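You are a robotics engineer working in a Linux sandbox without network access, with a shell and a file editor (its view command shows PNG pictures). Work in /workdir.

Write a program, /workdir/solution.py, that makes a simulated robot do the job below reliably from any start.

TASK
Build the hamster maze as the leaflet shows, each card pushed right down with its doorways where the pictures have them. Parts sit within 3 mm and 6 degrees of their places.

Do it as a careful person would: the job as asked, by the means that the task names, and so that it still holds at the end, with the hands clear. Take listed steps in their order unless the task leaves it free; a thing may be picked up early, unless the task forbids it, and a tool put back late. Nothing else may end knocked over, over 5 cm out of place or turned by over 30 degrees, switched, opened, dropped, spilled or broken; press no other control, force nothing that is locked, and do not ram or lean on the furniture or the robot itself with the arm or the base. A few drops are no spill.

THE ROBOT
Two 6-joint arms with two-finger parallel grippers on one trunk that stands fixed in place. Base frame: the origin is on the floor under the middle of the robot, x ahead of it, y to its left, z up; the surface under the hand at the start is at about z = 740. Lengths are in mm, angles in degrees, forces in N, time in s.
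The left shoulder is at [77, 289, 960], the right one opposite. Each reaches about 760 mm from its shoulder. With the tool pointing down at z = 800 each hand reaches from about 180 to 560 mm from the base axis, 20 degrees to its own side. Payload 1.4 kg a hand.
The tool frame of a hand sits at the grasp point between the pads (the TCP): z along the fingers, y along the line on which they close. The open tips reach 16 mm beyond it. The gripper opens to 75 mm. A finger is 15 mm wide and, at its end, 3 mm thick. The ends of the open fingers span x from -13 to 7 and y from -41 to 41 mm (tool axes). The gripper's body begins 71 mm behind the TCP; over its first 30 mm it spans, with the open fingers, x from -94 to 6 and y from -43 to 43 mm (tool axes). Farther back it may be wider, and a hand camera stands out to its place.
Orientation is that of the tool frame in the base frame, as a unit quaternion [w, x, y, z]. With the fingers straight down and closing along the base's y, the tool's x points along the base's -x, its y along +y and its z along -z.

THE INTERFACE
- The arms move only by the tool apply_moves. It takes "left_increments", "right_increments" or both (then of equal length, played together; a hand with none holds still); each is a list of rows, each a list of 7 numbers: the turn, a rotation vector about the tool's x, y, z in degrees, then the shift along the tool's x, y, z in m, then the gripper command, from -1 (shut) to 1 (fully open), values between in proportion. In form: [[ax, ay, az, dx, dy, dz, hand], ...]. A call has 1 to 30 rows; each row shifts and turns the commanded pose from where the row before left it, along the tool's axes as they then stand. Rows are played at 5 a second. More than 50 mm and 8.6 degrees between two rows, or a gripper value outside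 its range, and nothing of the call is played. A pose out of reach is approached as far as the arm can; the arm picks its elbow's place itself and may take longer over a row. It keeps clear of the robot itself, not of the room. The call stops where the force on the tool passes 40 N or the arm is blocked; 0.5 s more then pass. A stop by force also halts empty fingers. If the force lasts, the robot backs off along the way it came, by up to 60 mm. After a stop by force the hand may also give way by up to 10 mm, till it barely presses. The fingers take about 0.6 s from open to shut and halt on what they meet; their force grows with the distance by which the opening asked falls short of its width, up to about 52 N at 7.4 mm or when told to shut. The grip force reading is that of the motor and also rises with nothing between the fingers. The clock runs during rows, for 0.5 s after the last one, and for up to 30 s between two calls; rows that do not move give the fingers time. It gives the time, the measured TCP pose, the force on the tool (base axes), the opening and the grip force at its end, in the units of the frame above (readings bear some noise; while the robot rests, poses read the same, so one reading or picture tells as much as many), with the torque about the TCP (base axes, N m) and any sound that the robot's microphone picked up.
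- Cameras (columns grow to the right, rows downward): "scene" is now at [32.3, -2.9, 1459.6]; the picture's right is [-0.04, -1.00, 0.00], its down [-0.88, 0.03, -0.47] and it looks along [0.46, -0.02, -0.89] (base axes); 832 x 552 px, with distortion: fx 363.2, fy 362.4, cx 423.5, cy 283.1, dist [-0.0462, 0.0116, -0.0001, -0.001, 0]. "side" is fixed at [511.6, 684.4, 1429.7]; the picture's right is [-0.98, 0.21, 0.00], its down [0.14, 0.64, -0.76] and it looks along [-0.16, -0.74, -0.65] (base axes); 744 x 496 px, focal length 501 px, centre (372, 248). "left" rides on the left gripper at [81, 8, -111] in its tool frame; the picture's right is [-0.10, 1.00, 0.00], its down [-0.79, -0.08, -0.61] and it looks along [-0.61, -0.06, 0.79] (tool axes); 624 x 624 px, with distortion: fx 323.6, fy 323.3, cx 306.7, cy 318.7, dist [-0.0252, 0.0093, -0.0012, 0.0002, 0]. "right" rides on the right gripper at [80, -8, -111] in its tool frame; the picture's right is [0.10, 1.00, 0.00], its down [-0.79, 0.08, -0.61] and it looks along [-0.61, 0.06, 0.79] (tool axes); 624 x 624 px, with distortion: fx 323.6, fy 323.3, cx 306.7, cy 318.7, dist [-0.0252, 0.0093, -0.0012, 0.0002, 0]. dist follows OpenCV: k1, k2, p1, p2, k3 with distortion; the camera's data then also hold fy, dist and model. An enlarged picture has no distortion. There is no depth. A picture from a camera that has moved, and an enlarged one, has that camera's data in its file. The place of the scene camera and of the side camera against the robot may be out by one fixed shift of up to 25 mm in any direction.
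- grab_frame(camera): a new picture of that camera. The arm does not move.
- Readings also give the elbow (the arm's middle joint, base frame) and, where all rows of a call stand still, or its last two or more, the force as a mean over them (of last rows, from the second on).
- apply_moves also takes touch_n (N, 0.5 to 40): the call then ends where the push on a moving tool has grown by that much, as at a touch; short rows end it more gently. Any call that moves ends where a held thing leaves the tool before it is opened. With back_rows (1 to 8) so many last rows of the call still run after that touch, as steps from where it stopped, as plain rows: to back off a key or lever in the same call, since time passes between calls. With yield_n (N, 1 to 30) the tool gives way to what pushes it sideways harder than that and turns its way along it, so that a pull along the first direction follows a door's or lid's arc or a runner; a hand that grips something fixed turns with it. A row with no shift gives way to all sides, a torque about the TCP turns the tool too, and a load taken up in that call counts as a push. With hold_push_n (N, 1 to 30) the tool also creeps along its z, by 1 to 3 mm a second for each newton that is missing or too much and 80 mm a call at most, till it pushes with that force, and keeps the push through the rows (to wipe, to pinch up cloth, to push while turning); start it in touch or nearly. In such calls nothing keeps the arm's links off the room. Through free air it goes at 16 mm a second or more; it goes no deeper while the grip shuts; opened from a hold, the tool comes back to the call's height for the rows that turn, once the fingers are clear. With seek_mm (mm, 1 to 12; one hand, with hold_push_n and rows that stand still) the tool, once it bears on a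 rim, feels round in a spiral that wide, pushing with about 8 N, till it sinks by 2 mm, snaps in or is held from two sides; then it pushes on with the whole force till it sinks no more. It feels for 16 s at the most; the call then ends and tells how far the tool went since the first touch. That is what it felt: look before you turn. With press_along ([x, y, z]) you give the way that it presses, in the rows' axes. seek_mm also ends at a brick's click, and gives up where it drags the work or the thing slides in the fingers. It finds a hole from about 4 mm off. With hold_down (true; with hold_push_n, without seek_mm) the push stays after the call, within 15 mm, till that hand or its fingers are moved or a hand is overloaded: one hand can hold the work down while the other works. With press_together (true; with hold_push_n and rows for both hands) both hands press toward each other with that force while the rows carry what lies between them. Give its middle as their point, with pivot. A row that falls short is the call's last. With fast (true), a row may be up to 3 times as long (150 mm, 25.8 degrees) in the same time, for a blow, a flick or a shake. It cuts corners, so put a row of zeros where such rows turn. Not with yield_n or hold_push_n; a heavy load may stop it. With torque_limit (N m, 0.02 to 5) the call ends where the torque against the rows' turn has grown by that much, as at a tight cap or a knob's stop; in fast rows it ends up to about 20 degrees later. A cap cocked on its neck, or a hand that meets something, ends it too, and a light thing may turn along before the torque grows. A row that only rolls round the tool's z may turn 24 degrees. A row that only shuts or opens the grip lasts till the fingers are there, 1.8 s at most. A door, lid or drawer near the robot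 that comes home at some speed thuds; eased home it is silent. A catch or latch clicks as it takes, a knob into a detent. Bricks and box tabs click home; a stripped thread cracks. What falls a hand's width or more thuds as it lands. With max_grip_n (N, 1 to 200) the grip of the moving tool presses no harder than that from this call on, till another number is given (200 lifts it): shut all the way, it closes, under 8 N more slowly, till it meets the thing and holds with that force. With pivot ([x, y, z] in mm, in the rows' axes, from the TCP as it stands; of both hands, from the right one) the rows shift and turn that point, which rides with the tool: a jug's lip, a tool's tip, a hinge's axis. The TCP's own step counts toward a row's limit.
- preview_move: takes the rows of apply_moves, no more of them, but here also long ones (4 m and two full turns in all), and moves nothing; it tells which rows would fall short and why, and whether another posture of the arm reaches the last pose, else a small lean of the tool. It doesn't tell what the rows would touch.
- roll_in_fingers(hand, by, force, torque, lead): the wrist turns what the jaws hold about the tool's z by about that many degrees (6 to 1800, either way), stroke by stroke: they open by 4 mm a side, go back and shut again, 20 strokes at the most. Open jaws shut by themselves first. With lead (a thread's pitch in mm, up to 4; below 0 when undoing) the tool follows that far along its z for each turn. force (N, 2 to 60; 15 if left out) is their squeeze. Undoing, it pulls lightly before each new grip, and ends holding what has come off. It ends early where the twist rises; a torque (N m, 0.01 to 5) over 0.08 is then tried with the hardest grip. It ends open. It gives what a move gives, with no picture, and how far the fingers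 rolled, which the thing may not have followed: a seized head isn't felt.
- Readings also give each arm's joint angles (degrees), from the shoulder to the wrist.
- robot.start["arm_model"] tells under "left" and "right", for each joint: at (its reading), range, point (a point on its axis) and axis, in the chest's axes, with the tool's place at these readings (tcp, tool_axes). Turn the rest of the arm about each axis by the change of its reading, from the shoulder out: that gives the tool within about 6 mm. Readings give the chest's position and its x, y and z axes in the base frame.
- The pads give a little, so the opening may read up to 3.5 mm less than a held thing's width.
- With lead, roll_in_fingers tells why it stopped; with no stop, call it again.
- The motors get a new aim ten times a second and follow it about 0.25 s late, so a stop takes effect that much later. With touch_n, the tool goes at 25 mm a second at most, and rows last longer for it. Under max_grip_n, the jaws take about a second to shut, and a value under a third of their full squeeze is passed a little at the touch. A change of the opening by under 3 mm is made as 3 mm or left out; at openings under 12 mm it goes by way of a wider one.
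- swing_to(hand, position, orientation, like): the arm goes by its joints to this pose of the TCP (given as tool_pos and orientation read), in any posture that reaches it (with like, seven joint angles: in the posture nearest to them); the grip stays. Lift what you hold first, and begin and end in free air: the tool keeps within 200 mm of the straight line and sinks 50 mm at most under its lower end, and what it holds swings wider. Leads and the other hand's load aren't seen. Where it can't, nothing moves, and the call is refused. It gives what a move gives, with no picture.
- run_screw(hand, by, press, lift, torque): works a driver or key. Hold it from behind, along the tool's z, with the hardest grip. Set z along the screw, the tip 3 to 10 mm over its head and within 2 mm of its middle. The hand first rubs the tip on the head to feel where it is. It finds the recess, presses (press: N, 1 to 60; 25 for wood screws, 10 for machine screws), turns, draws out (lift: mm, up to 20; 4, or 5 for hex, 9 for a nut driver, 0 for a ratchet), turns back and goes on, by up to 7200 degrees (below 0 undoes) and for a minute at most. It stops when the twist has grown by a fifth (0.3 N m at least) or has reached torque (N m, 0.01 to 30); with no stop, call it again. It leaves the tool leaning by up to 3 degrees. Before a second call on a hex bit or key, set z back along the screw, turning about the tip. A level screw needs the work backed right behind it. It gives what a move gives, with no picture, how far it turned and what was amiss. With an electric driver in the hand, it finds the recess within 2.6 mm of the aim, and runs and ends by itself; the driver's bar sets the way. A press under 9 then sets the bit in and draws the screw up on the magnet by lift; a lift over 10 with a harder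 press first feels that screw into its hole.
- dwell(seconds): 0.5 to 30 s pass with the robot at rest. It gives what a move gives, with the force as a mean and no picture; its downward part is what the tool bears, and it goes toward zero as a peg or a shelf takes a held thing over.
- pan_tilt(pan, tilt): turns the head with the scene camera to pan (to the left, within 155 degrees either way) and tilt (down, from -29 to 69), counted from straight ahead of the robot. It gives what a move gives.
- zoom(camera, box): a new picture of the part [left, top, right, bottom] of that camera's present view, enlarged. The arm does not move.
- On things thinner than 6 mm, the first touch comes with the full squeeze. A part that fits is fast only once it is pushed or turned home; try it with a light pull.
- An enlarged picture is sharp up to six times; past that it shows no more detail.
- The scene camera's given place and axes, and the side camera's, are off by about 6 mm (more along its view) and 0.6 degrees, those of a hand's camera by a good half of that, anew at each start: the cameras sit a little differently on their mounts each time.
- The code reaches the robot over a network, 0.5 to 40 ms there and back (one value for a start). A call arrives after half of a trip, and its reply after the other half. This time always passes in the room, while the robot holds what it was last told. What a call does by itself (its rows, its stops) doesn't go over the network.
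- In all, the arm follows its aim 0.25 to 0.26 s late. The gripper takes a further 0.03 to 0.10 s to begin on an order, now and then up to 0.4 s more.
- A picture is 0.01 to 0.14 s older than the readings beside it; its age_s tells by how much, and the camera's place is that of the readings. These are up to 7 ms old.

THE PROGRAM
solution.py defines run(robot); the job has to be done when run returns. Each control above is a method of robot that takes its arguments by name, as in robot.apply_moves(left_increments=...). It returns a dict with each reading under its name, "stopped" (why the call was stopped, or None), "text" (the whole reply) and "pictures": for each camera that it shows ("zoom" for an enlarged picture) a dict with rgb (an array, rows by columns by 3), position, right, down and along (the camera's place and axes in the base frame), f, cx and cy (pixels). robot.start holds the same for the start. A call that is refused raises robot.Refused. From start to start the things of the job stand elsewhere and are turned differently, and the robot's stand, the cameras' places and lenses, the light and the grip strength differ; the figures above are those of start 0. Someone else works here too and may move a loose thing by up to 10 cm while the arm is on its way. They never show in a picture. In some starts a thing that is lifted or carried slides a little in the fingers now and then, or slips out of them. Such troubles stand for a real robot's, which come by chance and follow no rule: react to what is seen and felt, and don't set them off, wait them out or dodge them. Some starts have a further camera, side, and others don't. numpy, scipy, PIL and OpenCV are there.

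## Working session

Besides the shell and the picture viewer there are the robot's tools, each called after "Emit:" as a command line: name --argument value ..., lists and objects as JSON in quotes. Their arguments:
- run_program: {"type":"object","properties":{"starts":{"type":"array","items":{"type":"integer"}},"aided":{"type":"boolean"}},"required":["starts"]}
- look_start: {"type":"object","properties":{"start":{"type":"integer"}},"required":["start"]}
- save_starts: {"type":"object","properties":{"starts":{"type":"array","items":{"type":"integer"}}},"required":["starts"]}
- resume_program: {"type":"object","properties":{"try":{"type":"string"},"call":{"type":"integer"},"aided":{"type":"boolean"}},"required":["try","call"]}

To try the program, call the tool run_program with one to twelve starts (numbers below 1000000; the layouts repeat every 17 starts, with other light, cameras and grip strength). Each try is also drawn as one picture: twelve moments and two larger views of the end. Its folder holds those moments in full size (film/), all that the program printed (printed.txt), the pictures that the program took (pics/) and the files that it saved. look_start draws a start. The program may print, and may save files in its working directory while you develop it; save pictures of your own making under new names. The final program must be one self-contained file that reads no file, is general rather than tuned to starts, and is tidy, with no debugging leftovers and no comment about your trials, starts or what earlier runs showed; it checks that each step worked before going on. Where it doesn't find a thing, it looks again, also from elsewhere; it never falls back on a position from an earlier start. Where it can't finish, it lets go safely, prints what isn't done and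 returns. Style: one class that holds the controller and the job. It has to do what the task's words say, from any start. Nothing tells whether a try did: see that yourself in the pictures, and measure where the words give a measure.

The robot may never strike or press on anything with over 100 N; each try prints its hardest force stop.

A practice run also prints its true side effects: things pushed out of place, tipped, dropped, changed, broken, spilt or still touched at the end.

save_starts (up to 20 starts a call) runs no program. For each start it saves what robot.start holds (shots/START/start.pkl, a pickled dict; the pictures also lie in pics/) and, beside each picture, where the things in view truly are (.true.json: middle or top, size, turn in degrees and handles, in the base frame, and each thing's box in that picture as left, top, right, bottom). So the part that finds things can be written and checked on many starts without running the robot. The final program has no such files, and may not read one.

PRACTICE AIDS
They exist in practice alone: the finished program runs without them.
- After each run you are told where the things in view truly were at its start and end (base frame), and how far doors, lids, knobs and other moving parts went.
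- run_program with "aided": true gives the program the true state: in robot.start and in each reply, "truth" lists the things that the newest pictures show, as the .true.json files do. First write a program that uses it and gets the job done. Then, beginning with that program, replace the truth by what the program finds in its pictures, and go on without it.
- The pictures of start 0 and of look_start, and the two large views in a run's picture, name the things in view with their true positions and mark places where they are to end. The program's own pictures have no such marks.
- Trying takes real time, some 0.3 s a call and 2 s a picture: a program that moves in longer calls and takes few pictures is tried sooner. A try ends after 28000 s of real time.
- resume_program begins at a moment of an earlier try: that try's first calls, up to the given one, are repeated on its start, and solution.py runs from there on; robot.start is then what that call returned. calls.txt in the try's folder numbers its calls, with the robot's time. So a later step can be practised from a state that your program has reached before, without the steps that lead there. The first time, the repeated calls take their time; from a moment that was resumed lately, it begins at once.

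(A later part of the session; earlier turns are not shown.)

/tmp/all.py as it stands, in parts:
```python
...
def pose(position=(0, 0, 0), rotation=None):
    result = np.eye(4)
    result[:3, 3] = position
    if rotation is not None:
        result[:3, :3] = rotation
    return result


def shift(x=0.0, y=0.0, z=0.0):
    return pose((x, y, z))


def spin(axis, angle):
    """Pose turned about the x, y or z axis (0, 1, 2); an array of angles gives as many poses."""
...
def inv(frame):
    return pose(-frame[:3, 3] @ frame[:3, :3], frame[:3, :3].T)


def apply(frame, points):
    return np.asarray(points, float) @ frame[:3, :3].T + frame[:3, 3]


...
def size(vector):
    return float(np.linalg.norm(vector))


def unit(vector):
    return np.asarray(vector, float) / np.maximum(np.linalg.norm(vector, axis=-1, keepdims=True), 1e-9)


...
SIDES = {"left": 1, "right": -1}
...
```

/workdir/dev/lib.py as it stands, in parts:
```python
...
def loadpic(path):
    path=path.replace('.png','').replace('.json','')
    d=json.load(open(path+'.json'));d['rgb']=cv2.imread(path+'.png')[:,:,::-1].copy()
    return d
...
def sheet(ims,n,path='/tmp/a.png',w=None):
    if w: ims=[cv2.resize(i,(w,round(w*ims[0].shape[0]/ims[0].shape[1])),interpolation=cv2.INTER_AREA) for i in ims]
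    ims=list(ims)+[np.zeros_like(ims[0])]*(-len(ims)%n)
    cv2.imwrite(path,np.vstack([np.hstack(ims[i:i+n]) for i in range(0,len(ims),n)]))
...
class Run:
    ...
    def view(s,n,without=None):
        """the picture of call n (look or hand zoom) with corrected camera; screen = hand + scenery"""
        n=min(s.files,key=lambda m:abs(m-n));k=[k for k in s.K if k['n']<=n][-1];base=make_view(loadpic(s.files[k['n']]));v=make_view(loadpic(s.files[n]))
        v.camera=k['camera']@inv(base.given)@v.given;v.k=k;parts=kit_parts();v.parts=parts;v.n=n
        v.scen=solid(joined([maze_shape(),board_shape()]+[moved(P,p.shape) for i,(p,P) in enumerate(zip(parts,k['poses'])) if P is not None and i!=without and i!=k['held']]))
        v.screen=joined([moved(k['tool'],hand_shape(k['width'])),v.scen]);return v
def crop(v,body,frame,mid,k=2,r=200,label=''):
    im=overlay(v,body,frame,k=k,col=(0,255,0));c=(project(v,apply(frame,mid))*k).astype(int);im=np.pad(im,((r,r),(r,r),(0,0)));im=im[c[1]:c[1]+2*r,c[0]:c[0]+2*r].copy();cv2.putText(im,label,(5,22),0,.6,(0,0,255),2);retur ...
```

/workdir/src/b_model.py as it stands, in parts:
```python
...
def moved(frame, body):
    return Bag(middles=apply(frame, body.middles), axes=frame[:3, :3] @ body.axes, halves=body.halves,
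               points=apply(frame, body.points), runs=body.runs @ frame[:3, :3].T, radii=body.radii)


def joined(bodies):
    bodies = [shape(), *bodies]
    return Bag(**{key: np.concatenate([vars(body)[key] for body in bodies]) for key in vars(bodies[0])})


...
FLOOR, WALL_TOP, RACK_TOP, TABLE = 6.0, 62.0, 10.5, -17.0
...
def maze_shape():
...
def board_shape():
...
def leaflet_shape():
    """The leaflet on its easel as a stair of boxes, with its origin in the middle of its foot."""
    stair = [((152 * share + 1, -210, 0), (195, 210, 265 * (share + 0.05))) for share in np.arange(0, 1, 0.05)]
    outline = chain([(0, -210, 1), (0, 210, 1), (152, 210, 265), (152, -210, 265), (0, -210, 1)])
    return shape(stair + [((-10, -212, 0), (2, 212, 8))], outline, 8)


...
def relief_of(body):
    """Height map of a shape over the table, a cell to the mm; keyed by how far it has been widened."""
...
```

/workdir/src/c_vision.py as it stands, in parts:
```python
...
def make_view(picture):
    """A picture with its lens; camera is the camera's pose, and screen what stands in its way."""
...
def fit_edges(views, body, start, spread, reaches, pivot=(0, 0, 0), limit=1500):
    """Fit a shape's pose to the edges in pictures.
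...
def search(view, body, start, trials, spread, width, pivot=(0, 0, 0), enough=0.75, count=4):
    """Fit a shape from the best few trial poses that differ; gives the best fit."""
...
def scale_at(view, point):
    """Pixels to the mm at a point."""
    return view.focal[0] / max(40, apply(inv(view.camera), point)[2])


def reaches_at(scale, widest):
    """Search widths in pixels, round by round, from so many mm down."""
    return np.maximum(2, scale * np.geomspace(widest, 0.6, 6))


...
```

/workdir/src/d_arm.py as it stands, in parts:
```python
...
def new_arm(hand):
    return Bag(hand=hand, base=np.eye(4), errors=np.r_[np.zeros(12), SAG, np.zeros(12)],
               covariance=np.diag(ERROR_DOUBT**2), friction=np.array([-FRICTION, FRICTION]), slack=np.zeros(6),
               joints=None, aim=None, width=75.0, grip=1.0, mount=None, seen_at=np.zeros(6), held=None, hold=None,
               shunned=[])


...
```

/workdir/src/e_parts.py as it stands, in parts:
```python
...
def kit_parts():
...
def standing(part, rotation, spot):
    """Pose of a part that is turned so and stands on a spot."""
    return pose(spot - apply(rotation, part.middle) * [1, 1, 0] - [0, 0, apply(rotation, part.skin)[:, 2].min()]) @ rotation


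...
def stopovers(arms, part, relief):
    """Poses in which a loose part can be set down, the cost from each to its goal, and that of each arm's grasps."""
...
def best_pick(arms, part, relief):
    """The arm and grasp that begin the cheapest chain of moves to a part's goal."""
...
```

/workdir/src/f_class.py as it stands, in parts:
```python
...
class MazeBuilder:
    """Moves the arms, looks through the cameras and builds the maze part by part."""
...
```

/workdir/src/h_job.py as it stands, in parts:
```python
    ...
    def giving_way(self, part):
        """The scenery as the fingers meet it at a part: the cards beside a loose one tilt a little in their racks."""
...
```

```bash
cd /workdir && ./L 72 | awk '/PICK flag/{p=1} p' | grep -v route | cut -c1-170 | head -90
```

```text
 703 PICK flag left 6.6 width 8 span 8 gape 22 [0.1 -0.56 -0.82] [98.65 352.67 82.86]
 709 look left 0.84 1256 [0.37 0.8 -1.26 0.09 0.14 0.02] [0.12 0.22 0.28 0.02]
 709 standing 0.9 63 [-0.56 -0.04 -0.02 0.04 -0. -0.] [0.6 0.1 0.19 0.17 0.1 0.3]
 714 look left 0.83 1250 [0.13 -0.15 0.22 0.14 0.05 0.02] [0.08 0.11 0.17 0.02]
 714 standing 0.87 60 [-0.11 0.05 -0. 0.11 0. -0.] [0.82 0.11 0.19 0.17 0.1 0.3]
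 717 look left 0.85 1165 [-0.08 -0.02 0.19 0.11 0.04 0.08] [0.08 0.11 0.15 0.03]
 717 standing 0.9 63 [0.05 0.05 0.02 0.16 0. -0.] [0.89 0.12 0.16 0.17 0.1 0.3]
 727 at grasp [0.46 0.1 -0.35 -0.22 1.42 -0.42]
 728 width 7.0
 729 look left 0.85 1008 [-0.13 0.4 0.09 0.07 0.03 0.09] [0.16 0.12 0.17 0.04]
 732 look left 0.82 1007 [0.11 0.93 1.02 0.28 0.07 0.08] [0.21 0.13 0.19 0.04]
 732 held 0.94 43 [0. -0.09 0. -0.1 0. -0.] slid 0.94 43 [0.75 0.37 0.88] 3.15 
 732 TRUE held minus est [-0.74 0.03 0.56] tilt 1 est 0.94
 732 PLACE 3.8 [104.5 -30. 6.] [0. 0. 1.] True
 735 look left 0.86 1094 [0.23 1. -0.23 0.06 0.3 -0.12] [0.13 0.26 0.23 0.03]
 738 overview 0.84 [-0.18 -0.02 0.77 0.11 -0.04 0.04]
 739 side view scene 0.85 307 [0.18 0.31 0.3 -0.12 0.18 -0.04] [0.25 0.11 0.34]
 739 closely 0.86 96 [-1.31 -0.11 0.32 -0.02 0.21 3.16] slid 0.87 99 [-1.4 0.72 0.32] 0.86 
 739 TRUE held minus est [0.9 0.35 0.29] tilt 0 est 0.47
 748 look left 0.84 822 [-0.09 -0.12 -0.21 -0.02 0.01 0.02] [0.1 0.2 0.18 0.02]
 748 held 0.93 43 [0. -0.02 -0. -0.07 0. 0.] slid 0.96 43 [0.35 0.17 2.15] 4.47 
 748 TRUE held minus est [0.48 0.83 -0.28] tilt 0 est 0.14
 748 hover [-0.91 -1.84 26.5 -0.91 -1.84 26.5] 3.18
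 759 look left 0.83 843 [0.02 0.19 -0.16 -0.01 0.01 0.06] [0.1 0.19 0.18 0.02]
 759 held 0.96 44 [0. -0.03 -0. -0. 0. 0.] slid 0.89 41 [0.53 0.16 2.69] 5.63 
 759 TRUE held minus est [0.91 1.41 -0.04] tilt 1 est 0.51
 759 hover [0.08 0.22 26.5 0.08 0.22 26.5] 3.83
 761 down [0.69 1.1 30.01 0.02 -0.41 0.92]
 763 down [-0.51 -0.43 23.77 -0.51 0. 0.92]
 765 down [1.1 0.57 16.93 0.19 -0.15 -0.07]
 767 down [1.07 0.72 10.4 0.18 -0.11 -0.13]
 769 down [1.07 0.83 4.57 0.33 -0.23 -0.14]
 771 down [1.35 0.72 -0.65 0.17 -0.29 0.13]
 771 IN flag True
 782 overview 0.84 [-0.12 -0. 0.38 -0.01 0.05 0.01]
 783 side view scene 0.74 475 [0.33 0.09 -0.17 -0.01 0.11 -0.03] [0.16 0.04 0.22]
 786 look right 0.7 427 [1.3 0.65 0.22 0.11 -0.66 -0.08] [0.35 0.23 0.14 0.07]
 786 TRUE black maze flag [106. -50. 63.] yaw -87.0 tilt 2 foot 5.0
 786 inspect right 0.66 138 [0.24 -0.17 -1.26 -0.48 2.01 8.2] [0.42 0.71 0.28 0.41 0.22 0.88]
 786 placed False
 786 PICK flag right 4.5 width 8 span 8 gape 22 [-0.01 0.03 -1.] [105.57 -34.41 97.64]
 791 look right 0.75 603 [0.21 0.61 1.31 0.25 -0.29 -0.01] [0.17 0.19 0.28 0.04]
 791 standing 0.76 69 [-0.81 0.09 -0.01 0.08 -0. -0.02] [0.39 0.12 0.2 0.19 0.1 0.3]
 794 look right 0.73 582 [-0.06 -0.15 0.04 0.11 -0.06 -0.09] [0.13 0.15 0.25 0.04]
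 794 standing 0.7 62 [-0.49 0.05 -0. 0.32 0. -0.02] [0.37 0.12 0.2 0.23 0.1 0.3]
 799 look right 0.74 635 [0.05 -0.3 -0.57 -0.26 -0.17 0.02] [0.09 0.11 0.19 0.03]
 799 standing 0.69 63 [-0.63 -0.01 -0. 0.53 -0. -0.02] [0.68 0.14 0.2 0.22 0.1 0.29]
 803 at grasp [0.62 -0.21 -0.58 -0.67 -1.89 0.03]
 804 width 6.5
 805 look right 0.78 671 [0.31 -0.34 0.2 -0.21 -0.34 -0.] [0.08 0.11 0.2 0.04]
 805 TRUE black maze flag [108. -50. 63.] yaw -81.0 tilt 1 foot 5.0
 808 look right 0.79 846 [0.68 0.73 1.97 0.23 -0.26 -0.01] [0.15 0.14 0.22 0.03]
 808 held 0.75 53 [-0. 0.39 -0. 0.29 0. -0.3] slid 0.79 60 [0.8 -3.06 -1.] 4.27 
 808 TRUE held minus est [-0.55 -0.07 2.75] tilt 1 est 2.22
 808 PLACE 3.3 [104.5 -30. 6.] [0. 0. 1.] True
 811 look right 0.74 800 [0.09 0.52 1.03 0.16 -0.18 -0.02] [0.18 0.15 0.25 0.03]
 814 overview 0.85 [-0.1 0.04 0.32 -0.03 0.06 0.01]
 815 side view scene 0.83 348 [-0.01 -0.11 0.67 0.01 0.1 -0.04] [0.22 0.1 0.3]
 815 closely 0.88 107 [0.23 -0.06 0.43 0.01 -0.44 -0.53] slid 0.94 115 [0.3 -1.76 -0.45] 4.58 SLID
 815 TRUE held minus est [0.26 0.4 1.88] tilt 1 est 1.42
 820 look right 0.74 594 [-0.14 0.32 2.07 0.42 -0.2 0.02] [0.15 0.16 0.27 0.04]
 820 held 0.73 55 [-0. -0.24 -0. 0.1 0. -0.06] slid 0.86 66 [2.27 -1.21 1.59] 5.79 
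 820 TRUE held minus est [0.12 0.26 0.84] tilt 1 est 0.21
 820 hover [-0.54 -1.87 26.5 -0.54 -1.87 26.5] 3.26
 825 look right 0.73 611 [-0.01 0.22 0.27 0.14 -0.05 0.04] [0.14 0.14 0.26 0.03]
 825 held 0.68 51 [-0. -0.05 -0. 0.06 0. 0.02] slid 0.88 66 [2.88 -1.35 2.28] 8.0 SLID
 825 TRUE held minus est [0.04 -3.09 0.18] tilt 1 est 2.6
 825 hover [-5.81 -0.9 26.5 -5.81 -0.9 26.5] 4.84
 830 look right 0.71 705 [0.22 0.24 0.65 0.18 -0.08 -0.03] [0.14 0.16 0.26 0.03]
 830 held 0.91 68 [0. -0.06 0. -0.07 0. 0.1] slid 0.89 66 [0.88 -0.02 1.04] 3.35 
 830 TRUE held minus est [0.47 -3.27 0.85] tilt 3 est 1.13
 830 hover [0.17 -0.18 26.5 0.17 -0.18 26.5] 4.69
 832 down [0.56 -1.2 24.1 0.18 0.12 1.28]
 834 down [0.15 0.22 23.82 0.31 0.16 0.04]
 836 down [-0.02 0.34 23.47 0.21 0.11 -0.13]
 837 look right 0.72 571 [-0.3 -0.09 -0.99 0.12 0.05 -0.05] [0.14 0.16 0.28 0.04]
 840 overview 0.83 [-0.12 0.05 0.34 -0.04 0.06 0.01]
 841 side view scene 0.8 412 [0.11 0.05 -0.05 0. 0.05 -0.06] [0.18 0.06 0.25]
 841 closely 0.6 68 [-0.22 0.04 0.32 -0.04 0.2 0.34] slid 0.84 87 [-2.85 3.89 -2.52] 17.41 SLID
 841 TRUE held minus est [0.23 0.86 3.09] tilt 3 est 2.35
 841 IN flag False
 852 overview 0.82 [-0.05 0.07 0.28 -0.03 0.01 0.]
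 853 side view scene 0.72 462 [0.33 0.04 -0.11 0.01 0.14 -0.06] [0.16 0.04 0.22]
 856 look right 0.66 406 [0.98 -1.63 -0.66 -0.64 -0.48 -0.19] [0.32 0.25 0.13 0.08]
 856 TRUE black maze flag [157. 29. -5.] yaw -6.0 tilt 90 foot -20.0
 856 inspect right 0.36 73 [-0.1 0.16 -1.69 -0.85 -0.03 -19.1] [0.65 0.84 0.4 0.62 0.39 0.66]
 856 SETBACK the flag is not in its seat
 861 look left 0.73 353 [0.67 -0.06 -0.6 -0.17 -0.36 -0.05] [0.85 0.35 0.22 0.1]
 861 standing? 0.08 9.73 [0.27 -0.09 0.25 4.42 -0.68 -14.6]
 864 look left 0.72 359 [0.69 -0.4 -0.48 -0.03 -0.29 -0.09] [0.83 0.34 0.21 0.1]
```

```bash
cd /workdir && free -m; cat /sys/fs/cgroup/memory.max /sys/fs/cgroup/memory.events 2>/dev/null; dmesg 2>/dev/null | tail -5; cat > dev/t81.py <<'E'
exec(open('/workdir/dev/lib.py').read())
import resource
lay=(373,-40);arms=[new_arm(h) for h in SIDES];parts=kit_parts()
for a in arms: a.base=inv(shift(*lay,757))
fixed=[maze_shape(),board_shape(),moved(shift(205,68,TABLE)@spin(2,4),leaflet_shape())]
parts[0].pose=shift(144.3,52.5,0);parts[1].pose=standing(parts[1],spin(2,44),np.array([-96,410,TABLE]));parts[2].pose=standing(parts[2],spin(2,92)@spin(0,90),np.array([164,136,TABLE]))
print('rss',resource.getrusage(0).ru_maxrss//1024)
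for p in parts[:3]:
    t0=time.time();m=best_pick(arms,p,relief_of(MazeBuilder.giving_way(Bag(maze=fixed[0],board=fixed[1],room=fixed[2],parts=parts),p)))
    print(p.name,m.cost,time.time()-t0,'rss',resource.getrusage(0).ru_maxrss//1024)
t0=time.time();stopovers(arms,parts[0],relief_of(joined(fixed)));print(time.time()-t0,'rss',resource.getrusage(0).ru_maxrss//1024)
E
python3 dev/t81.py
```

```text
               total        used        free      shared  buff/cache   available
Mem:            3984         362        3583          13         279        3622
Swap:              0           0           0
rss 118
purple cup 6.604121095554246 0.8797667026519775 rss 169
right hurdle 9.52035908948686 24.827433109283447 rss 475
left hurdle 30.021338088279357 20.530890941619873 rss 475
25.951909065246582 rss 722
```

```bash
cd /workdir && for s in 67 73; do echo == $s; ./L $s | awk '{n=$1+0} n>=27 && n<=132' | grep -v -E "route|overview| look " | cut -c1-150; done
```

```text
== 67
 27 examine purple cup [-152.71 409.85 -6.] 0.84 86 0.84 [-153.13 409.61 -6.] [0. 0. 1.] [(0.99, 0), (0.61, 180), (0.58, 136), (0.57, 88)]
 27 study [0.99 0.61 0.58 0.57]
 27 PICK purple cup left 10.2 width 30.5 span 30.5 gape 22 [-0.44 0.47 -0.77] [-146.63 402.65 10.9]
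 33 follow 0.63 51 0.36 [-2.32 1.88 0.04]
 43 follow 0.63 50 0.44 [-2.37 -1.36 -0.54]
 49 follow 0.55 44 0.52 [-1.14 -0.5 0.96]
 51 at grasp [0.62 0.41 -0.31 0.73 -0.03 0.14]
 52 width 29.4
 53 TRUE purple treat cup [-156. 412. -6.] yaw -32.0 tilt 0 foot -17.0
 54 gripped 0.5 33 [-1.1 0.65 0.26 -0.88 0.86 -0.] [0.67 0.76 0.27 0.43 0.42 4.] [0.43 -0.04 -0.01 0.94 -0.05 -0.79]
 54 gripped 0.51 34 [-0.97 0.72 0.28 -0.67 0.73 -0.01] [0.68 0.76 0.27 0.45 0.44 4.] [0.41 0.16 0.02 1.12 0.02 -0.71]
 54 gripped 0.51 33 [-1.11 0.66 0.26 -0.44 0.41 0.] [0.67 0.76 0.27 0.43 0.43 4.] [0.43 0.03 -0.01 1.2 -0.04 -0.51]
 57 held 0.4 33 [-0. -0.07 -0.19 -0.01 0. 0.02] slid 0.47 38 [-0.02 -1.83 3.89] 4.26 
 57 TRUE held minus est [-4.49 6.26 -0.84] tilt 0 est 0.73
 57 PLACE 4.6 [62. -93. 6.] [0. 0. 1.] True
 65 side view scene 0.88 451 [0.45 0.22 0. -0.02 0.07 -0.05] [0.2 0.05 0.32]
 65 closely 0.4 36 [-0. -0.05 -0.4 0.01 0. 0.02] slid 0.6 53 [0.12 -1.92 0.58] 3.27 SLID
 65 held 0.62 52 [0. 0. 0.01 0. -0. 0.] slid 0.62 52 [0.01 0.01 -0.05] 0.04 
 65 TRUE held minus est [1.74 -3.85 -5.82] tilt 0 est 0.82
 72 held 0.56 47 [0. 0.14 0.11 -0.05 -0. -0.05] slid 0.59 49 [0.02 0.88 -3.27] 2.26 
 72 TRUE held minus est [3.85 -4.09 -2.72] tilt 2 est 0.93
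 72 hover [-2.15 -1.12 2.55 -2.15 -1.12 2.55] 9.15
 75 held 0.61 52 [0. 0.02 -0.36 -0.01 -0. -0.01] slid 0.61 51 [0.02 -0.19 -0.72] 0.52 
 75 TRUE held minus est [3.8 -4.23 -3.44] tilt 1 est 0.71
 75 hover [-0.29 -0.29 2.55 -0.29 -0.29 2.55] 3.91
 77 down [1.06 0.23 5.78 0.18 -0.5 -0.07]
 79 down [0.97 0.22 5.58 0.17 -0.48 -0.07]
 81 down [0.96 0.17 5.22 0.16 -0.45 -0.08]
 83 down [1.38 0.24 5.47 0.18 -0.49 -0.09]
 88 side view scene 0.84 518 [0.86 0.12 -0.68 -0.02 0.01 -0.06] [0.24 0.02 0.38]
 88 closely 0.6 51 [0. -0.01 -0.12 0.04 -0. 0.01] slid 0.55 49 [0.05 2.29 -2.29] 4.7 
 88 held 0.6 50 [0. 0. -0.01 0.03 -0. 0.] slid 0.49 41 [-0.02 0.87 1.79] 3.52 
 88 TRUE held minus est [3.62 -4.08 -3.64] tilt 1 est 0.8
 88 CAUGHT [1.69 0.32 6.41 1.69 0.32 6.41]
 95 held 0.58 48 [0. 0.08 0.26 -0.03 -0. -0.03] slid 0.58 48 [0.03 1.01 -2.96] 2.17 
 95 TRUE held minus est [4.21 -4.08 -2.71] tilt 1 est 0.54
 95 hover [-0.24 0.25 2.55 -0.24 0.25 2.55] 7.24
 97 down [0.93 0.53 6.11 -0.01 -0.05 0.05]
 99 down [1.3 0.69 5.93 -0. -0.06 0.05]
 101 down [1.13 0.55 5.56 -0.04 -0.02 0.04]
 103 down [1.15 0.62 5.64 -0.02 -0.03 0.05]
 108 side view scene 0.83 508 [1.25 0.16 -1.1 -0.01 0.04 -0.05] [0.25 0.02 0.4]
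 108 closely 0.43 37 [-0. 0.14 0.06 -0.01 0. -0.05] slid 0.61 53 [-0.28 -0.05 -1.91] 3.26 SLID
 108 held 0.61 51 [0. -0.02 0. 0. 0. 0.01] slid 0.48 42 [-0.01 1.51 0.46] 3.37 
 108 TRUE held minus est [4.01 -3.99 -3.45] tilt 2 est 2.02
 108 CAUGHT [2.46 0.65 6.38 2.46 0.65 6.38]
 115 held 0.49 40 [0. 0.02 0.42 0.02 0. -0.01] slid 0.58 50 [-0.03 0.26 1.78] 1.63 
 115 TRUE held minus est [3.38 -4.07 -2.72] tilt 2 est 0.68
 115 hover [-0.73 -0.4 2.55 -0.73 -0.4 2.55] 6.18
 117 down [1.06 0.44 6.61 0.02 -0.31 0.13]
 119 down [0.95 0.43 6.39 0.01 -0.29 0.13]
 121 down [1.01 0.41 6.13 0. -0.27 0.13]
 123 down [1.28 0.48 6.08 0.01 -0.28 0.12]
 128 side view scene 0.83 506 [1.85 0.17 -1.88 0.04 -0.02 -0.04] [0.26 0.03 0.41]
 128 closely 0.51 43 [-0. 0.16 0.75 -0.02 -0. -0.05] slid 0.58 52 [-0.02 1.36 -1.1] 1.44 
 128 held 0.5 43 [-0. 0.07 0.31 -0.02 0. -0.02] slid 0.55 47 [-0.01 0.33 -0.2] 0.18 
 128 TRUE held minus est [4.22 -4.66 -2.14] tilt 2 est 0.31
 128 CAUGHT [0.92 0.4 5.09 0.92 0.4 5.09]
== 73
 28 examine purple cup [88.75 410.83 -6.] 0.82 81 0.74 [88.7 409.83 -6.] [0. -0. 1.] [(0.94, 0), (0.55, 180), (0.55, 88), (0.55, 88)]
 28 study [0.94 0.55 0.55 0.55]
 28 PICK purple cup left 12.0 width 30.5 span 30.5 gape 12 [0.44 -0.47 -0.77] [82.17 416.76 10.9]
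 33 follow 0.89 85 0.89 [-0.46 -0.26 0.32]
 39 follow 0.8 75 0.94 [1. 0.24 0.]
 49 follow 0.61 60 0.96 [0.39 -0.07 -7.45]
 57 at grasp [0.13 0.59 -0.31 -1.11 -0.44 0.22]
 58 width 30.1
 59 TRUE purple treat cup [86. 408. -6.] yaw -175.0 tilt 0 foot -17.0
 60 gripped 0.39 35 [0.85 -1.5 0.39 2.34 -0.93 0.17] [0.41 0.7 0.26 0.46 0.47 3.76] [1.07 0.69 -0.26 1.71 -1.38 -1.23]
 60 gripped 0.36 33 [0.75 -1.92 0.27 2.19 -0.6 -0.17] [0.5 0.71 0.27 0.45 0.56 3.83] [1.09 0.89 -0.41 1.52 -1.44 -0.72]
 60 gripped 0.39 35 [0.83 -1.37 0.37 2.62 -1.01 0.04] [0.4 0.66 0.24 0.5 0.44 3.73] [1.07 0.7 -0.27 2.39 -1.54 -0.41]
 64 gripped 0.35 31 [0.85 -1.5 0.33 1.68 0.19 -0.2] [0.57 0.73 0.28 0.52 0.57 3.85] [1.06 0.37 -0.33 0.54 -1.47 -0.67]
 64 gripped 0.36 32 [0.85 -1.52 0.33 1.78 0.04 -0.24] [0.57 0.73 0.28 0.52 0.57 3.85] [1.06 0.43 -0.33 0.95 -1.46 -0.28]
 64 gripped 0.33 28 [0.56 -1.38 0.35 1.03 0.99 0.2] [0.58 0.75 0.29 0.52 0.57 3.88] [0.97 0.29 -0.25 0.6 -1.41 1.38]
 65 held 0.5 45 [-0. -0.19 -1.32 0.07 -0. 0.02] slid 0.58 50 [-0.04 -1.88 -3.22] 4.41 
 65 TRUE held minus est [3.08 -3.38 -1.02] tilt 2 est 1.81
 65 PLACE 17.1 [62. -93. 6.] [0. 0. 1.] True
 73 side view scene 0.92 625 [0.32 0.06 0.58 0.09 0.03 -0.02] [0.18 0.05 0.26]
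 73 closely 0.52 51 [-0. -0.08 -0.04 0.06 0. 0.] slid 0.68 63 [0. -0.69 -2.5] 4.93 SLID
 73 held 0.64 56 [-0. 0.09 -0.02 0.01 0. -0.01] slid 0.67 58 [0. 0.01 -0.24] 0.2 
 73 TRUE held minus est [2.13 -2.82 -2.73] tilt 1 est 1.04
 80 held 0.54 46 [0. 0.12 -0.08 -0.03 -0. -0.01] slid 0.53 47 [-0.02 0.14 4.43] 4.74 
 80 TRUE held minus est [3.17 -2.85 -2.36] tilt 1 est 1.06
 80 hover [-0.06 -0.16 2.55 -0.06 -0.16 2.55] 10.73
 82 down [0.98 0.29 6.16 0.11 -0.18 0.06]
 84 down [1.04 0.2 5.61 0.11 -0.17 0.05]
 86 down [1.26 0.29 5.4 0.12 -0.22 0.05]
 88 down [1.27 0.3 5.35 0.12 -0.23 0.05]
 93 side view scene 0.89 664 [0.54 0.07 0.19 0.1 0.02 -0.01] [0.23 0.06 0.34]
 93 closely 0.5 42 [0. 0.04 -0.17 -0.02 -0. -0.] slid 0.52 44 [-0.02 0.34 2.55] 4.06 
 93 held 0.5 42 [0. 0.04 -0.17 -0.02 -0. -0.] slid 0.52 44 [-0.02 0.34 2.55] 3.5 
 93 TRUE held minus est [2.87 -2.97 -2.43] tilt 1 est 0.44
 93 CAUGHT [1.52 0.12 6.19 1.52 0.12 6.19]
 100 held 0.51 44 [0. 0.05 -0.16 -0.03 -0. -0.] slid 0.46 39 [-0.06 -0.09 3.01] 3.08 
 100 TRUE held minus est [3.1 -3.65 -3.07] tilt 1 est 0.24
 100 hover [-0.49 0.1 2.55 -0.49 0.1 2.55] 3.66
 102 down [0.79 0.12 6.32 0.17 -0.24 -0.14]
 104 down [0.9 0.18 6. 0.18 -0.27 -0.14]
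 106 down [0.88 0.09 5.5 0.18 -0.24 -0.14]
 111 side view scene 0.87 651 [0.83 0.05 -0.01 0.13 0.02 -0.01] [0.24 0.06 0.36]
 111 closely 0.57 48 [0. 0.01 -0.11 0.01 -0. 0.] slid 0.59 50 [0.29 0.04 -1.32] 1.12 
 111 held 0.56 47 [0. 0. -0. 0.02 -0. 0.] slid 0.45 39 [-0.04 0.16 2.97] 3.22 
 111 TRUE held minus est [2.87 -3.62 -2.66] tilt 1 est 0.39
 111 CAUGHT [1.09 0.47 6.46 1.09 0.47 6.46]
 120 held 0.53 45 [0. 0.05 -0.41 0.01 0. -0.01] slid 0.39 33 [-0.03 0.54 1.21] 3.07 
 120 TRUE held minus est [2.82 -3.49 -2.67] tilt 1 est 0.55
 120 hover [0. 0.25 2.55 0. 0.25 2.55] 3.24
 122 down [1.43 0.5 7. 0.17 -0.54 -0.06]
 124 down [1.17 0.55 6.31 0.16 -0.49 -0.06]
 126 down [1.4 0.58 6.07 0.16 -0.54 -0.06]
 131 side view scene 0.87 649 [1.16 -0.04 -0.36 0.11 0.03 -0.02] [0.25 0.07 0.38]
 131 closely 0.55 46 [0. 0.03 0.01 0. 0. -0.01] slid 0.55 47 [0.25 0.5 -2.13] 1.87 
 131 held 0.55 47 [0. 0.02 -0. 0.01 0. -0.01] slid 0.37 32 [-0.03 0.95 1.37] 3.25 
 131 TRUE held minus est [3.69 -3.45 -2.66] tilt 1 est 0.61
 131 CAUGHT [1.43 0.58 6.52 1.43 0.58 6.52]
```

```bash
cd /workdir && ls runs/040_start67/pics | head -8; ls runs/040_start67/pics/*.png | wc -l; grep -cE "grab_frame|zoom" runs/040_start67/calls.txt; cat > dev/t82.py <<'E'
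exec(open('/workdir/dev/lib.py').read())
ims=[]
for a in sys.argv[1:]:
    s,n=a.split(':');n=int(n);R=Run(s);v=R.view(n,0);part=v.parts[0]
    nxt=[q for q in R.K if q['n']>n][0];P=nxt['poses'][0] if nxt['poses'][0] is not None else v.k['tool']@nxt['hold']
    k=70/(15*scale_at(v,P[:3,3]));ims+=[crop(v,part.shape,P,part.middle,k*1.4,200,a)]
    print(a,unit(apply(P,part.middle)-v.camera[:3,3]),size(apply(P,part.middle)-v.camera[:3,3]),P[:3,3])
sheet(ims,4)
E
python3 dev/t82.py 67:33 67:43 67:49 67:54 73:33 73:39 73:49 73:60
```

```text
000_left.json
000_left.png
000_right.json
000_right.png
000_scene.json
000_scene.png
000_side.json
000_side.png
231
227
67:33 [-0.55  0.61 -0.57] 173.05409149161542 [-153.09  406.83  -17.  ]
67:43 [-0.57  0.68 -0.46] 161.71830086797618 [-151.08  406.74  -17.  ]
67:49 [-0.6   0.72 -0.34] 153.91979634229634 [-150.48  406.87  -17.  ]
67:54 [-0.61  0.72 -0.33] 155.68430955951314 [-151.1   406.71  -16.72]
73:33 [ 0.49 -0.62 -0.61] 162.769592569915 [ 88.2  409.99 -17.  ]
73:39 [ 0.57 -0.64 -0.51] 154.9812827545702 [ 88.9  409.61 -17.  ]
73:49 [ 0.61 -0.7  -0.37] 144.12665455265804 [ 88.96 409.47 -17.  ]
73:60 [ 0.49 -0.79 -0.37] 135.9051498345625 [ 87.87 408.33 -16.62]
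```

View /tmp/a.png

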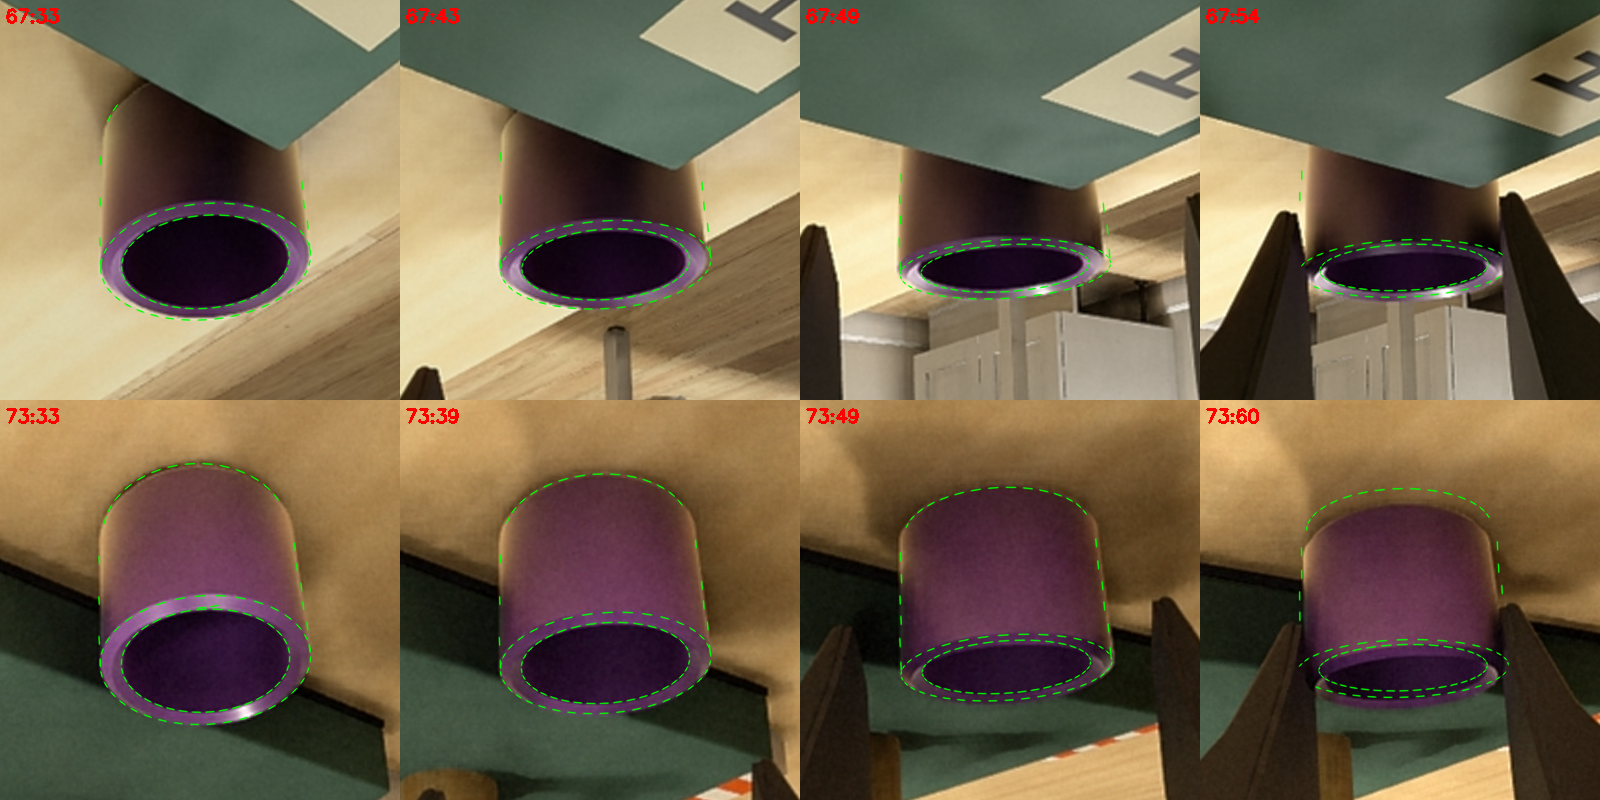

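```bash
cd /workdir && ./L 73 | awk '{n=$1+0} n>=28 && n<=70' | grep " look " | cut -c1-130; ./L 67 | awk '{n=$1+0} n>=26 && n<=62' | grep " look " | cut -c1-130; cat > dev/t83.py <<'E'
exec(open('/workdir/dev/lib.py').read())
import re
D=[]
for d in sorted(glob.glob('/workdir/runs/03[1-9]_start*')+glob.glob('/workdir/runs/04*_start*')):
    if not glob.glob(d+'/log.pkl'): continue
    R=Run(d.split('/workdir/')[1]);L=[l.split() for l in open(d+'/log.txt')];raw=open(d+'/log.txt').read().split('\n')
    npics=len([f for f in glob.glob(d+'/pics/*.png') if '/000_' not in f]);ncall=sum(l.split()[-1] in('grab_frame','zoom') for l in open(d+'/calls.txt'))
    if npics!=ncall: continue
    picks=[i for i,l in enumerate(L) if len(l)>1 and l[1]=='PICK']+[len(L)]
    for a,b in zip(picks,picks[1:]):
        g=[int(l[0]) for l in L[a:b] if l[1]=='gripped'];t=[(int(l[0]),raw[a+i]) for i,l in enumerate(L[a:b]) if l[1:3]==['TRUE','held']]
        if not g or len(t)<3: continue
        tr=[]
        for n,l in t[1:4]:
            ks=[q for q in R.K if q['n']<=n and not q.get('side') and q['held'] is not None];h=ks[-1];nxt=[q for q in R.K if q['n']>n and q['held'] is not None and not q.get('side')]
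            if not nxt or nxt[0]['n']>int(L[b-1][0]): continue
            part=kit_parts()[h['held']] if not tr else part
            true=apply(h['tool']@nxt[0]['hold'],part.middle)+np.array(re.search(r'\[(.*?)\]',l).group(1).split(),float)
            tr.append(apply(inv(h['camera']),true))
        if not tr: continue
        n=g[-1];v=R.view(n,h['held']);k=v.k;after=[q for q in R.K if q['n']>n and q['held'] is not None][0]
        D.append(dict(run=d[-12:],n=n,file=R.files[n],camera=v.camera,screen=vars(v.screen),tool=k['tool'],hold=after['hold'],part=h['held'],true=apply(k['camera'],np.mean(tr,0)),sc=np.std(tr,0).max()))
pickle.dump(D,open('/tmp/holds.pkl','wb'));print(len(D))
E
timeout 550 python3 dev/t83.py
```

```text
 32 look left 0.8 595 [-0.39 0.24 0.84 -0.06 -0.16 0.02] [0.2 0.23 0.18 0.03]
 38 look left 0.78 386 [-0.16 -0.33 -0.66 0.05 0.15 -0.02] [0.22 0.26 0.17 0.04]
 48 look left 0.81 191 [0.81 0.09 -1. -0.14 0.15 -0.1] [0.87 0.58 0.26 0.32]
 59 look left 0.87 214 [-4.67 -0.35 4.85 1.3 0.18 1.11] [1.11 0.83 0.29 0.39]
 63 look left 0.8 659 [2.57 -0.12 0.39 0.15 0.17 -0.3] [0.17 0.21 0.2 0.03]
 65 look left 0.79 657 [0.31 0.08 0.14 0.06 0.04 -0.06] [0.17 0.21 0.2 0.03]
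 69 look left 0.81 702 [0.18 1.65 0.22 -0.1 0.07 0.1] [0.08 0.05 0.05 0.03]
 26 look left 0.82 875 [1.71 -0.1 3.42 0.83 -0.24 -0.13] [0.28 0.15 0.32 0.03]
 32 look left 0.81 63 [-1.28 -1.01 -4.62 1.07 0.14 -0.64] [0.62 1.03 0.91 0.44]
 42 look left 0.78 72 [-0.86 0.5 -4.83 0.99 0.09 -0.54] [0.8 1.01 0.77 0.44]
 48 look left 0.8 74 [0.98 0.93 -6.44 1.32 0.04 -0.53] [1.09 1.08 0.64 0.53]
 53 look left 0.8 74 [0.67 0.57 -5.51 0.94 0.12 -0.6] [1.26 1.29 0.73 0.57]
 57 look left 0.79 74 [-0.27 -0.21 -6.77 1.9 -0.08 -0.59] [0.71 1.01 0.77 0.41]
 61 look left 0.81 647 [4.49 -7.02 -0.84 0.37 0.05 0.15] [0.1 0.06 0.06 0.04]
163
```

```bash
cd /workdir && cat > dev/t84.py <<'E'
exec(open('/workdir/dev/lib.py').read())
D=pickle.load(open('/tmp/holds.pkl','rb'));parts=kit_parts();out={0:[],1:[]}
for d in D:
    part=parts[d['part']];v=make_view(loadpic(d['file']));v.camera=d['camera'];v.screen=Bag(**d['screen'])
    P=d['tool']@d['hold'];m=apply(P,part.middle);s=unit(m-v.camera[:3,3]);start=pose(m);body=moved(inv(start)@P,part.shape)
    fits=[fit_edges([v],body,pose(s*k)@start,[4,4,4,3,3,4],reaches_at(scale_at(v,m),2.5)) for k in (-5,0,5)]
    f=max(fits,key=lambda f:f.share);e0=(d['true']-m)@s;e1=(d['true']-f.pose[:3,3])@s
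    out[min(1,d['part'])].append((e0,e1,-s[2],f.share,d['sc']))
    if d['part']==0 or abs(e0)>2.5 or abs(e1)>2.5: print(d['run'][-7:],d['n'],part.name[:5],'elev %.2f was %.1f free %.1f share %.2f n %d doubt %.1f sc %.1f'%(-s[2],e0,e1,f.share,f.count,size(f.doubt[:3]),d['sc']),'tilt %d'%np.degrees(np.arccos(P[2,2].clip(-1,1))))
for k in out:
    a=np.array(out[k]);a=a[a[:,4]<1.2];print(k,len(a),'was',a[:,0].mean(),a[:,0].std(),'free',a[:,1].mean(),a[:,1].std())
E
timeout 550 python3 dev/t84.py
```

```text
start34 44 purpl elev 0.99 was -0.4 free -0.3 share 0.84 n 88 doubt 0.4 sc 0.3 tilt 0
start34 299 left  elev 0.87 was 3.8 free 0.8 share 0.95 n 42 doubt 2.3 sc 0.0 tilt 3
start34 336 left  elev 0.83 was 1.5 free 6.1 share 0.85 n 49 doubt 2.2 sc 0.0 tilt 71
start44 40 purpl elev 0.86 was -0.2 free 0.4 share 0.76 n 66 doubt 0.6 sc 0.0 tilt 0
start44 71 purpl elev 1.00 was -0.4 free -0.6 share 0.92 n 93 doubt 0.4 sc 0.0 tilt 0
start54 37 purpl elev 0.82 was -3.5 free -0.7 share 0.80 n 63 doubt 0.8 sc 0.0 tilt 1
start54 101 purpl elev 0.85 was 0.2 free 1.1 share 0.75 n 65 doubt 0.6 sc 0.0 tilt 0
start54 280 purpl elev 0.98 was 0.0 free 0.1 share 0.88 n 82 doubt 0.4 sc 0.0 tilt 0
start35 39 purpl elev 0.31 was -0.9 free -0.6 share 0.75 n 54 doubt 1.0 sc 0.7 tilt 1
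start38 39 purpl elev 0.33 was -1.6 free -8.2 share 0.61 n 46 doubt 1.9 sc 0.0 tilt 1
start38 159 left  elev 0.86 was 2.7 free 1.9 share 0.92 n 98 doubt 0.8 sc 0.5 tilt 1
start51 42 purpl elev 1.00 was -3.6 free -3.9 share 0.83 n 84 doubt 0.4 sc 0.0 tilt 1
start76 41 purpl elev 0.86 was 2.3 free 1.9 share 0.84 n 35 doubt 0.9 sc 0.0 tilt 87
start76 74 purpl elev 0.99 was 1.4 free -1.6 share 0.78 n 39 doubt 1.0 sc 0.0 tilt 89
start76 112 purpl elev 1.00 was -0.5 free -0.3 share 0.90 n 93 doubt 0.4 sc 0.0 tilt 0
tart127 41 purpl elev 0.96 was 1.4 free 0.8 share 0.83 n 30 doubt 0.9 sc 0.0 tilt 88
tart127 71 purpl elev 0.99 was 0.1 free -1.2 share 0.71 n 43 doubt 0.8 sc 0.0 tilt 90
tart127 122 right elev 0.78 was -1.0 free 3.4 share 0.62 n 72 doubt 1.2 sc 0.0 tilt 80
tart127 236 right elev 0.86 was 1.5 free -3.9 share 0.66 n 24 doubt 3.1 sc 0.5 tilt 0
start45 41 purpl elev 0.75 was -0.2 free -0.5 share 0.87 n 80 doubt 0.5 sc 0.0 tilt 89
start45 78 purpl elev 0.99 was 0.1 free -2.8 share 0.85 n 45 doubt 0.9 sc 0.3 tilt 89
start46 39 purpl elev 0.83 was 2.0 free -1.8 share 0.85 n 42 doubt 0.7 sc 0.0 tilt 88
start46 72 purpl elev 0.99 was -0.5 free -2.9 share 0.73 n 41 doubt 1.1 sc 0.0 tilt 88
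start46 102 purpl elev 0.99 was 1.2 free 0.3 share 0.69 n 43 doubt 0.8 sc 0.0 tilt 89
start46 148 right elev 0.98 was -1.0 free -3.7 share 0.86 n 114 doubt 0.7 sc 0.0 tilt 90
start47 36 purpl elev 0.29 was 0.1 free -3.9 share 0.74 n 51 doubt 1.3 sc 0.0 tilt 0
start48 38 purpl elev 0.29 was -0.9 free 0.3 share 0.67 n 59 doubt 0.6 sc 0.0 tilt 1
start49 37 purpl elev 0.34 was 0.9 free -4.1 share 0.67 n 52 doubt 1.2 sc 0.0 tilt 0
start49 237 left  elev 0.85 was 1.7 free 3.4 share 0.87 n 100 doubt 0.7 sc 0.0 tilt 0
start50 49 purpl elev 0.32 was 0.7 free -3.6 share 0.71 n 60 doubt 0.8 sc 0.0 tilt 0
start77 38 purpl elev 0.11 was -0.9 free 4.9 share 0.73 n 48 doubt 0.8 sc 0.5 tilt 0
start46 49 purpl elev 0.82 was 3.1 free -0.3 share 0.83 n 40 doubt 0.8 sc 0.0 tilt 88
start46 97 purpl elev 0.99 was -0.9 free -3.6 share 0.75 n 38 doubt 1.0 sc 0.0 tilt 89
start48 51 purpl elev 0.28 was -1.9 free -0.9 share 0.70 n 60 doubt 0.6 sc 0.0 tilt 0
start61 50 purpl elev 0.92 was -3.5 free -3.2 share 0.51 n 43 doubt 1.0 sc 0.0 tilt 0
start61 105 purpl elev 1.00 was 0.7 free 0.6 share 0.85 n 86 doubt 0.4 sc 0.0 tilt 0
start62 55 purpl elev 0.78 was -0.1 free -0.2 share 0.82 n 77 doubt 0.5 sc 0.0 tilt 89
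start62 105 purpl elev 0.99 was -0.1 free -1.6 share 0.95 n 51 doubt 0.8 sc 0.0 tilt 91
start62 147 purpl elev 1.00 was -0.3 free -0.2 share 0.90 n 93 doubt 0.4 sc 0.0 tilt 0
start63 49 purpl elev 0.82 was 1.3 free -1.1 share 0.79 n 41 doubt 0.7 sc 0.0 tilt 87
start63 94 purpl elev 0.99 was -0.9 free -3.3 share 0.76 n 41 doubt 0.9 sc 0.4 tilt 88
start64 52 purpl elev 0.31 was -0.9 free -3.1 share 0.71 n 48 doubt 1.5 sc 0.0 tilt 0
start64 311 purpl elev 1.00 was -2.5 free 3.5 share 0.03 n 3 doubt 2.5 sc 0.5 tilt 0
start64 519 purpl elev 1.00 was -0.1 free -7.5 share 0.33 n 21 doubt 1.1 sc 0.0 tilt 0
start64 584 right elev 0.88 was 0.9 free -4.1 share 0.59 n 7 doubt 4.8 sc 0.4 tilt 0
start64 658 left  elev 0.95 was -1.3 free 3.7 share 0.15 n 12 doubt 4.5 sc 0.4 tilt 2
start65 47 purpl elev 0.35 was -0.1 free 0.4 share 0.72 n 65 doubt 0.6 sc 0.0 tilt 0
start66 48 purpl elev 0.34 was 0.1 free 0.4 share 0.70 n 60 doubt 0.8 sc 0.4 tilt 0
start67 54 purpl elev 0.33 was 5.2 free 8.3 share 0.57 n 37 doubt 1.7 sc 1.4 tilt 0
start67 269 purpl elev -0.10 was 1.3 free 6.3 share 0.00 n 0 doubt 6.9 sc 0.4 tilt 0
start67 362 purpl elev 0.34 was 1.4 free 2.0 share 0.47 n 23 doubt 3.4 sc 0.2 tilt 9
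start67 422 right elev 0.40 was 0.3 free 5.2 share 0.29 n 27 doubt 3.4 sc 0.5 tilt 0
start69 49 purpl elev 0.35 was -0.2 free -3.2 share 0.63 n 46 doubt 1.5 sc 0.0 tilt 1
start70 50 purpl elev 0.34 was -0.4 free -0.3 share 0.75 n 62 doubt 0.6 sc 0.0 tilt 0
start71 54 purpl elev 0.83 was -3.6 free 0.5 share 0.69 n 58 doubt 0.6 sc 0.0 tilt 1
start71 110 purpl elev 0.98 was 0.3 free -0.1 share 0.94 n 84 doubt 0.5 sc 0.0 tilt 0
start72 57 purpl elev 0.29 was -1.2 free 1.0 share 0.57 n 43 doubt 0.7 sc 0.0 tilt 1
start73 64 purpl elev 0.37 was 4.3 free -0.6 share 0.80 n 70 doubt 0.5 sc 0.4 tilt 1
start73 300 purpl elev 0.99 was 0.4 free 6.9 share 0.26 n 27 doubt 1.5 sc 0.4 tilt 0
start73 517 left  elev 0.85 was 0.7 free 5.7 share 0.67 n 2 doubt 4.3 sc 0.0 tilt 90
start73 569 left  elev 0.98 was 0.2 free -3.6 share 0.39 n 19 doubt 2.6 sc 0.0 tilt 89
start73 612 left  elev 0.86 was 1.7 free 6.8 share 0.03 n 2 doubt 4.3 sc 0.0 tilt 0
start74 46 purpl elev 0.74 was -0.7 free -0.7 share 0.87 n 83 doubt 0.5 sc 0.0 tilt 88
start74 91 purpl elev 0.99 was -0.9 free -3.7 share 0.81 n 42 doubt 1.0 sc 0.0 tilt 88
start75 44 purpl elev 0.82 was -0.5 free -0.6 share 0.87 n 47 doubt 0.6 sc 0.0 tilt 88
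start75 97 purpl elev 0.95 was -0.6 free -1.6 share 0.77 n 48 doubt 0.7 sc 0.9 tilt 89
start81 50 purpl elev 0.32 was -2.5 free -5.3 share 0.64 n 44 doubt 1.5 sc 0.4 tilt 1
0 53 was -0.23507834733371014 1.545981358652425 free -0.8809017142570305 2.7696942223423684
1 107 was 0.21579215924933395 0.8804856643430086 free 0.48705392086121263 1.6976338350534683
```

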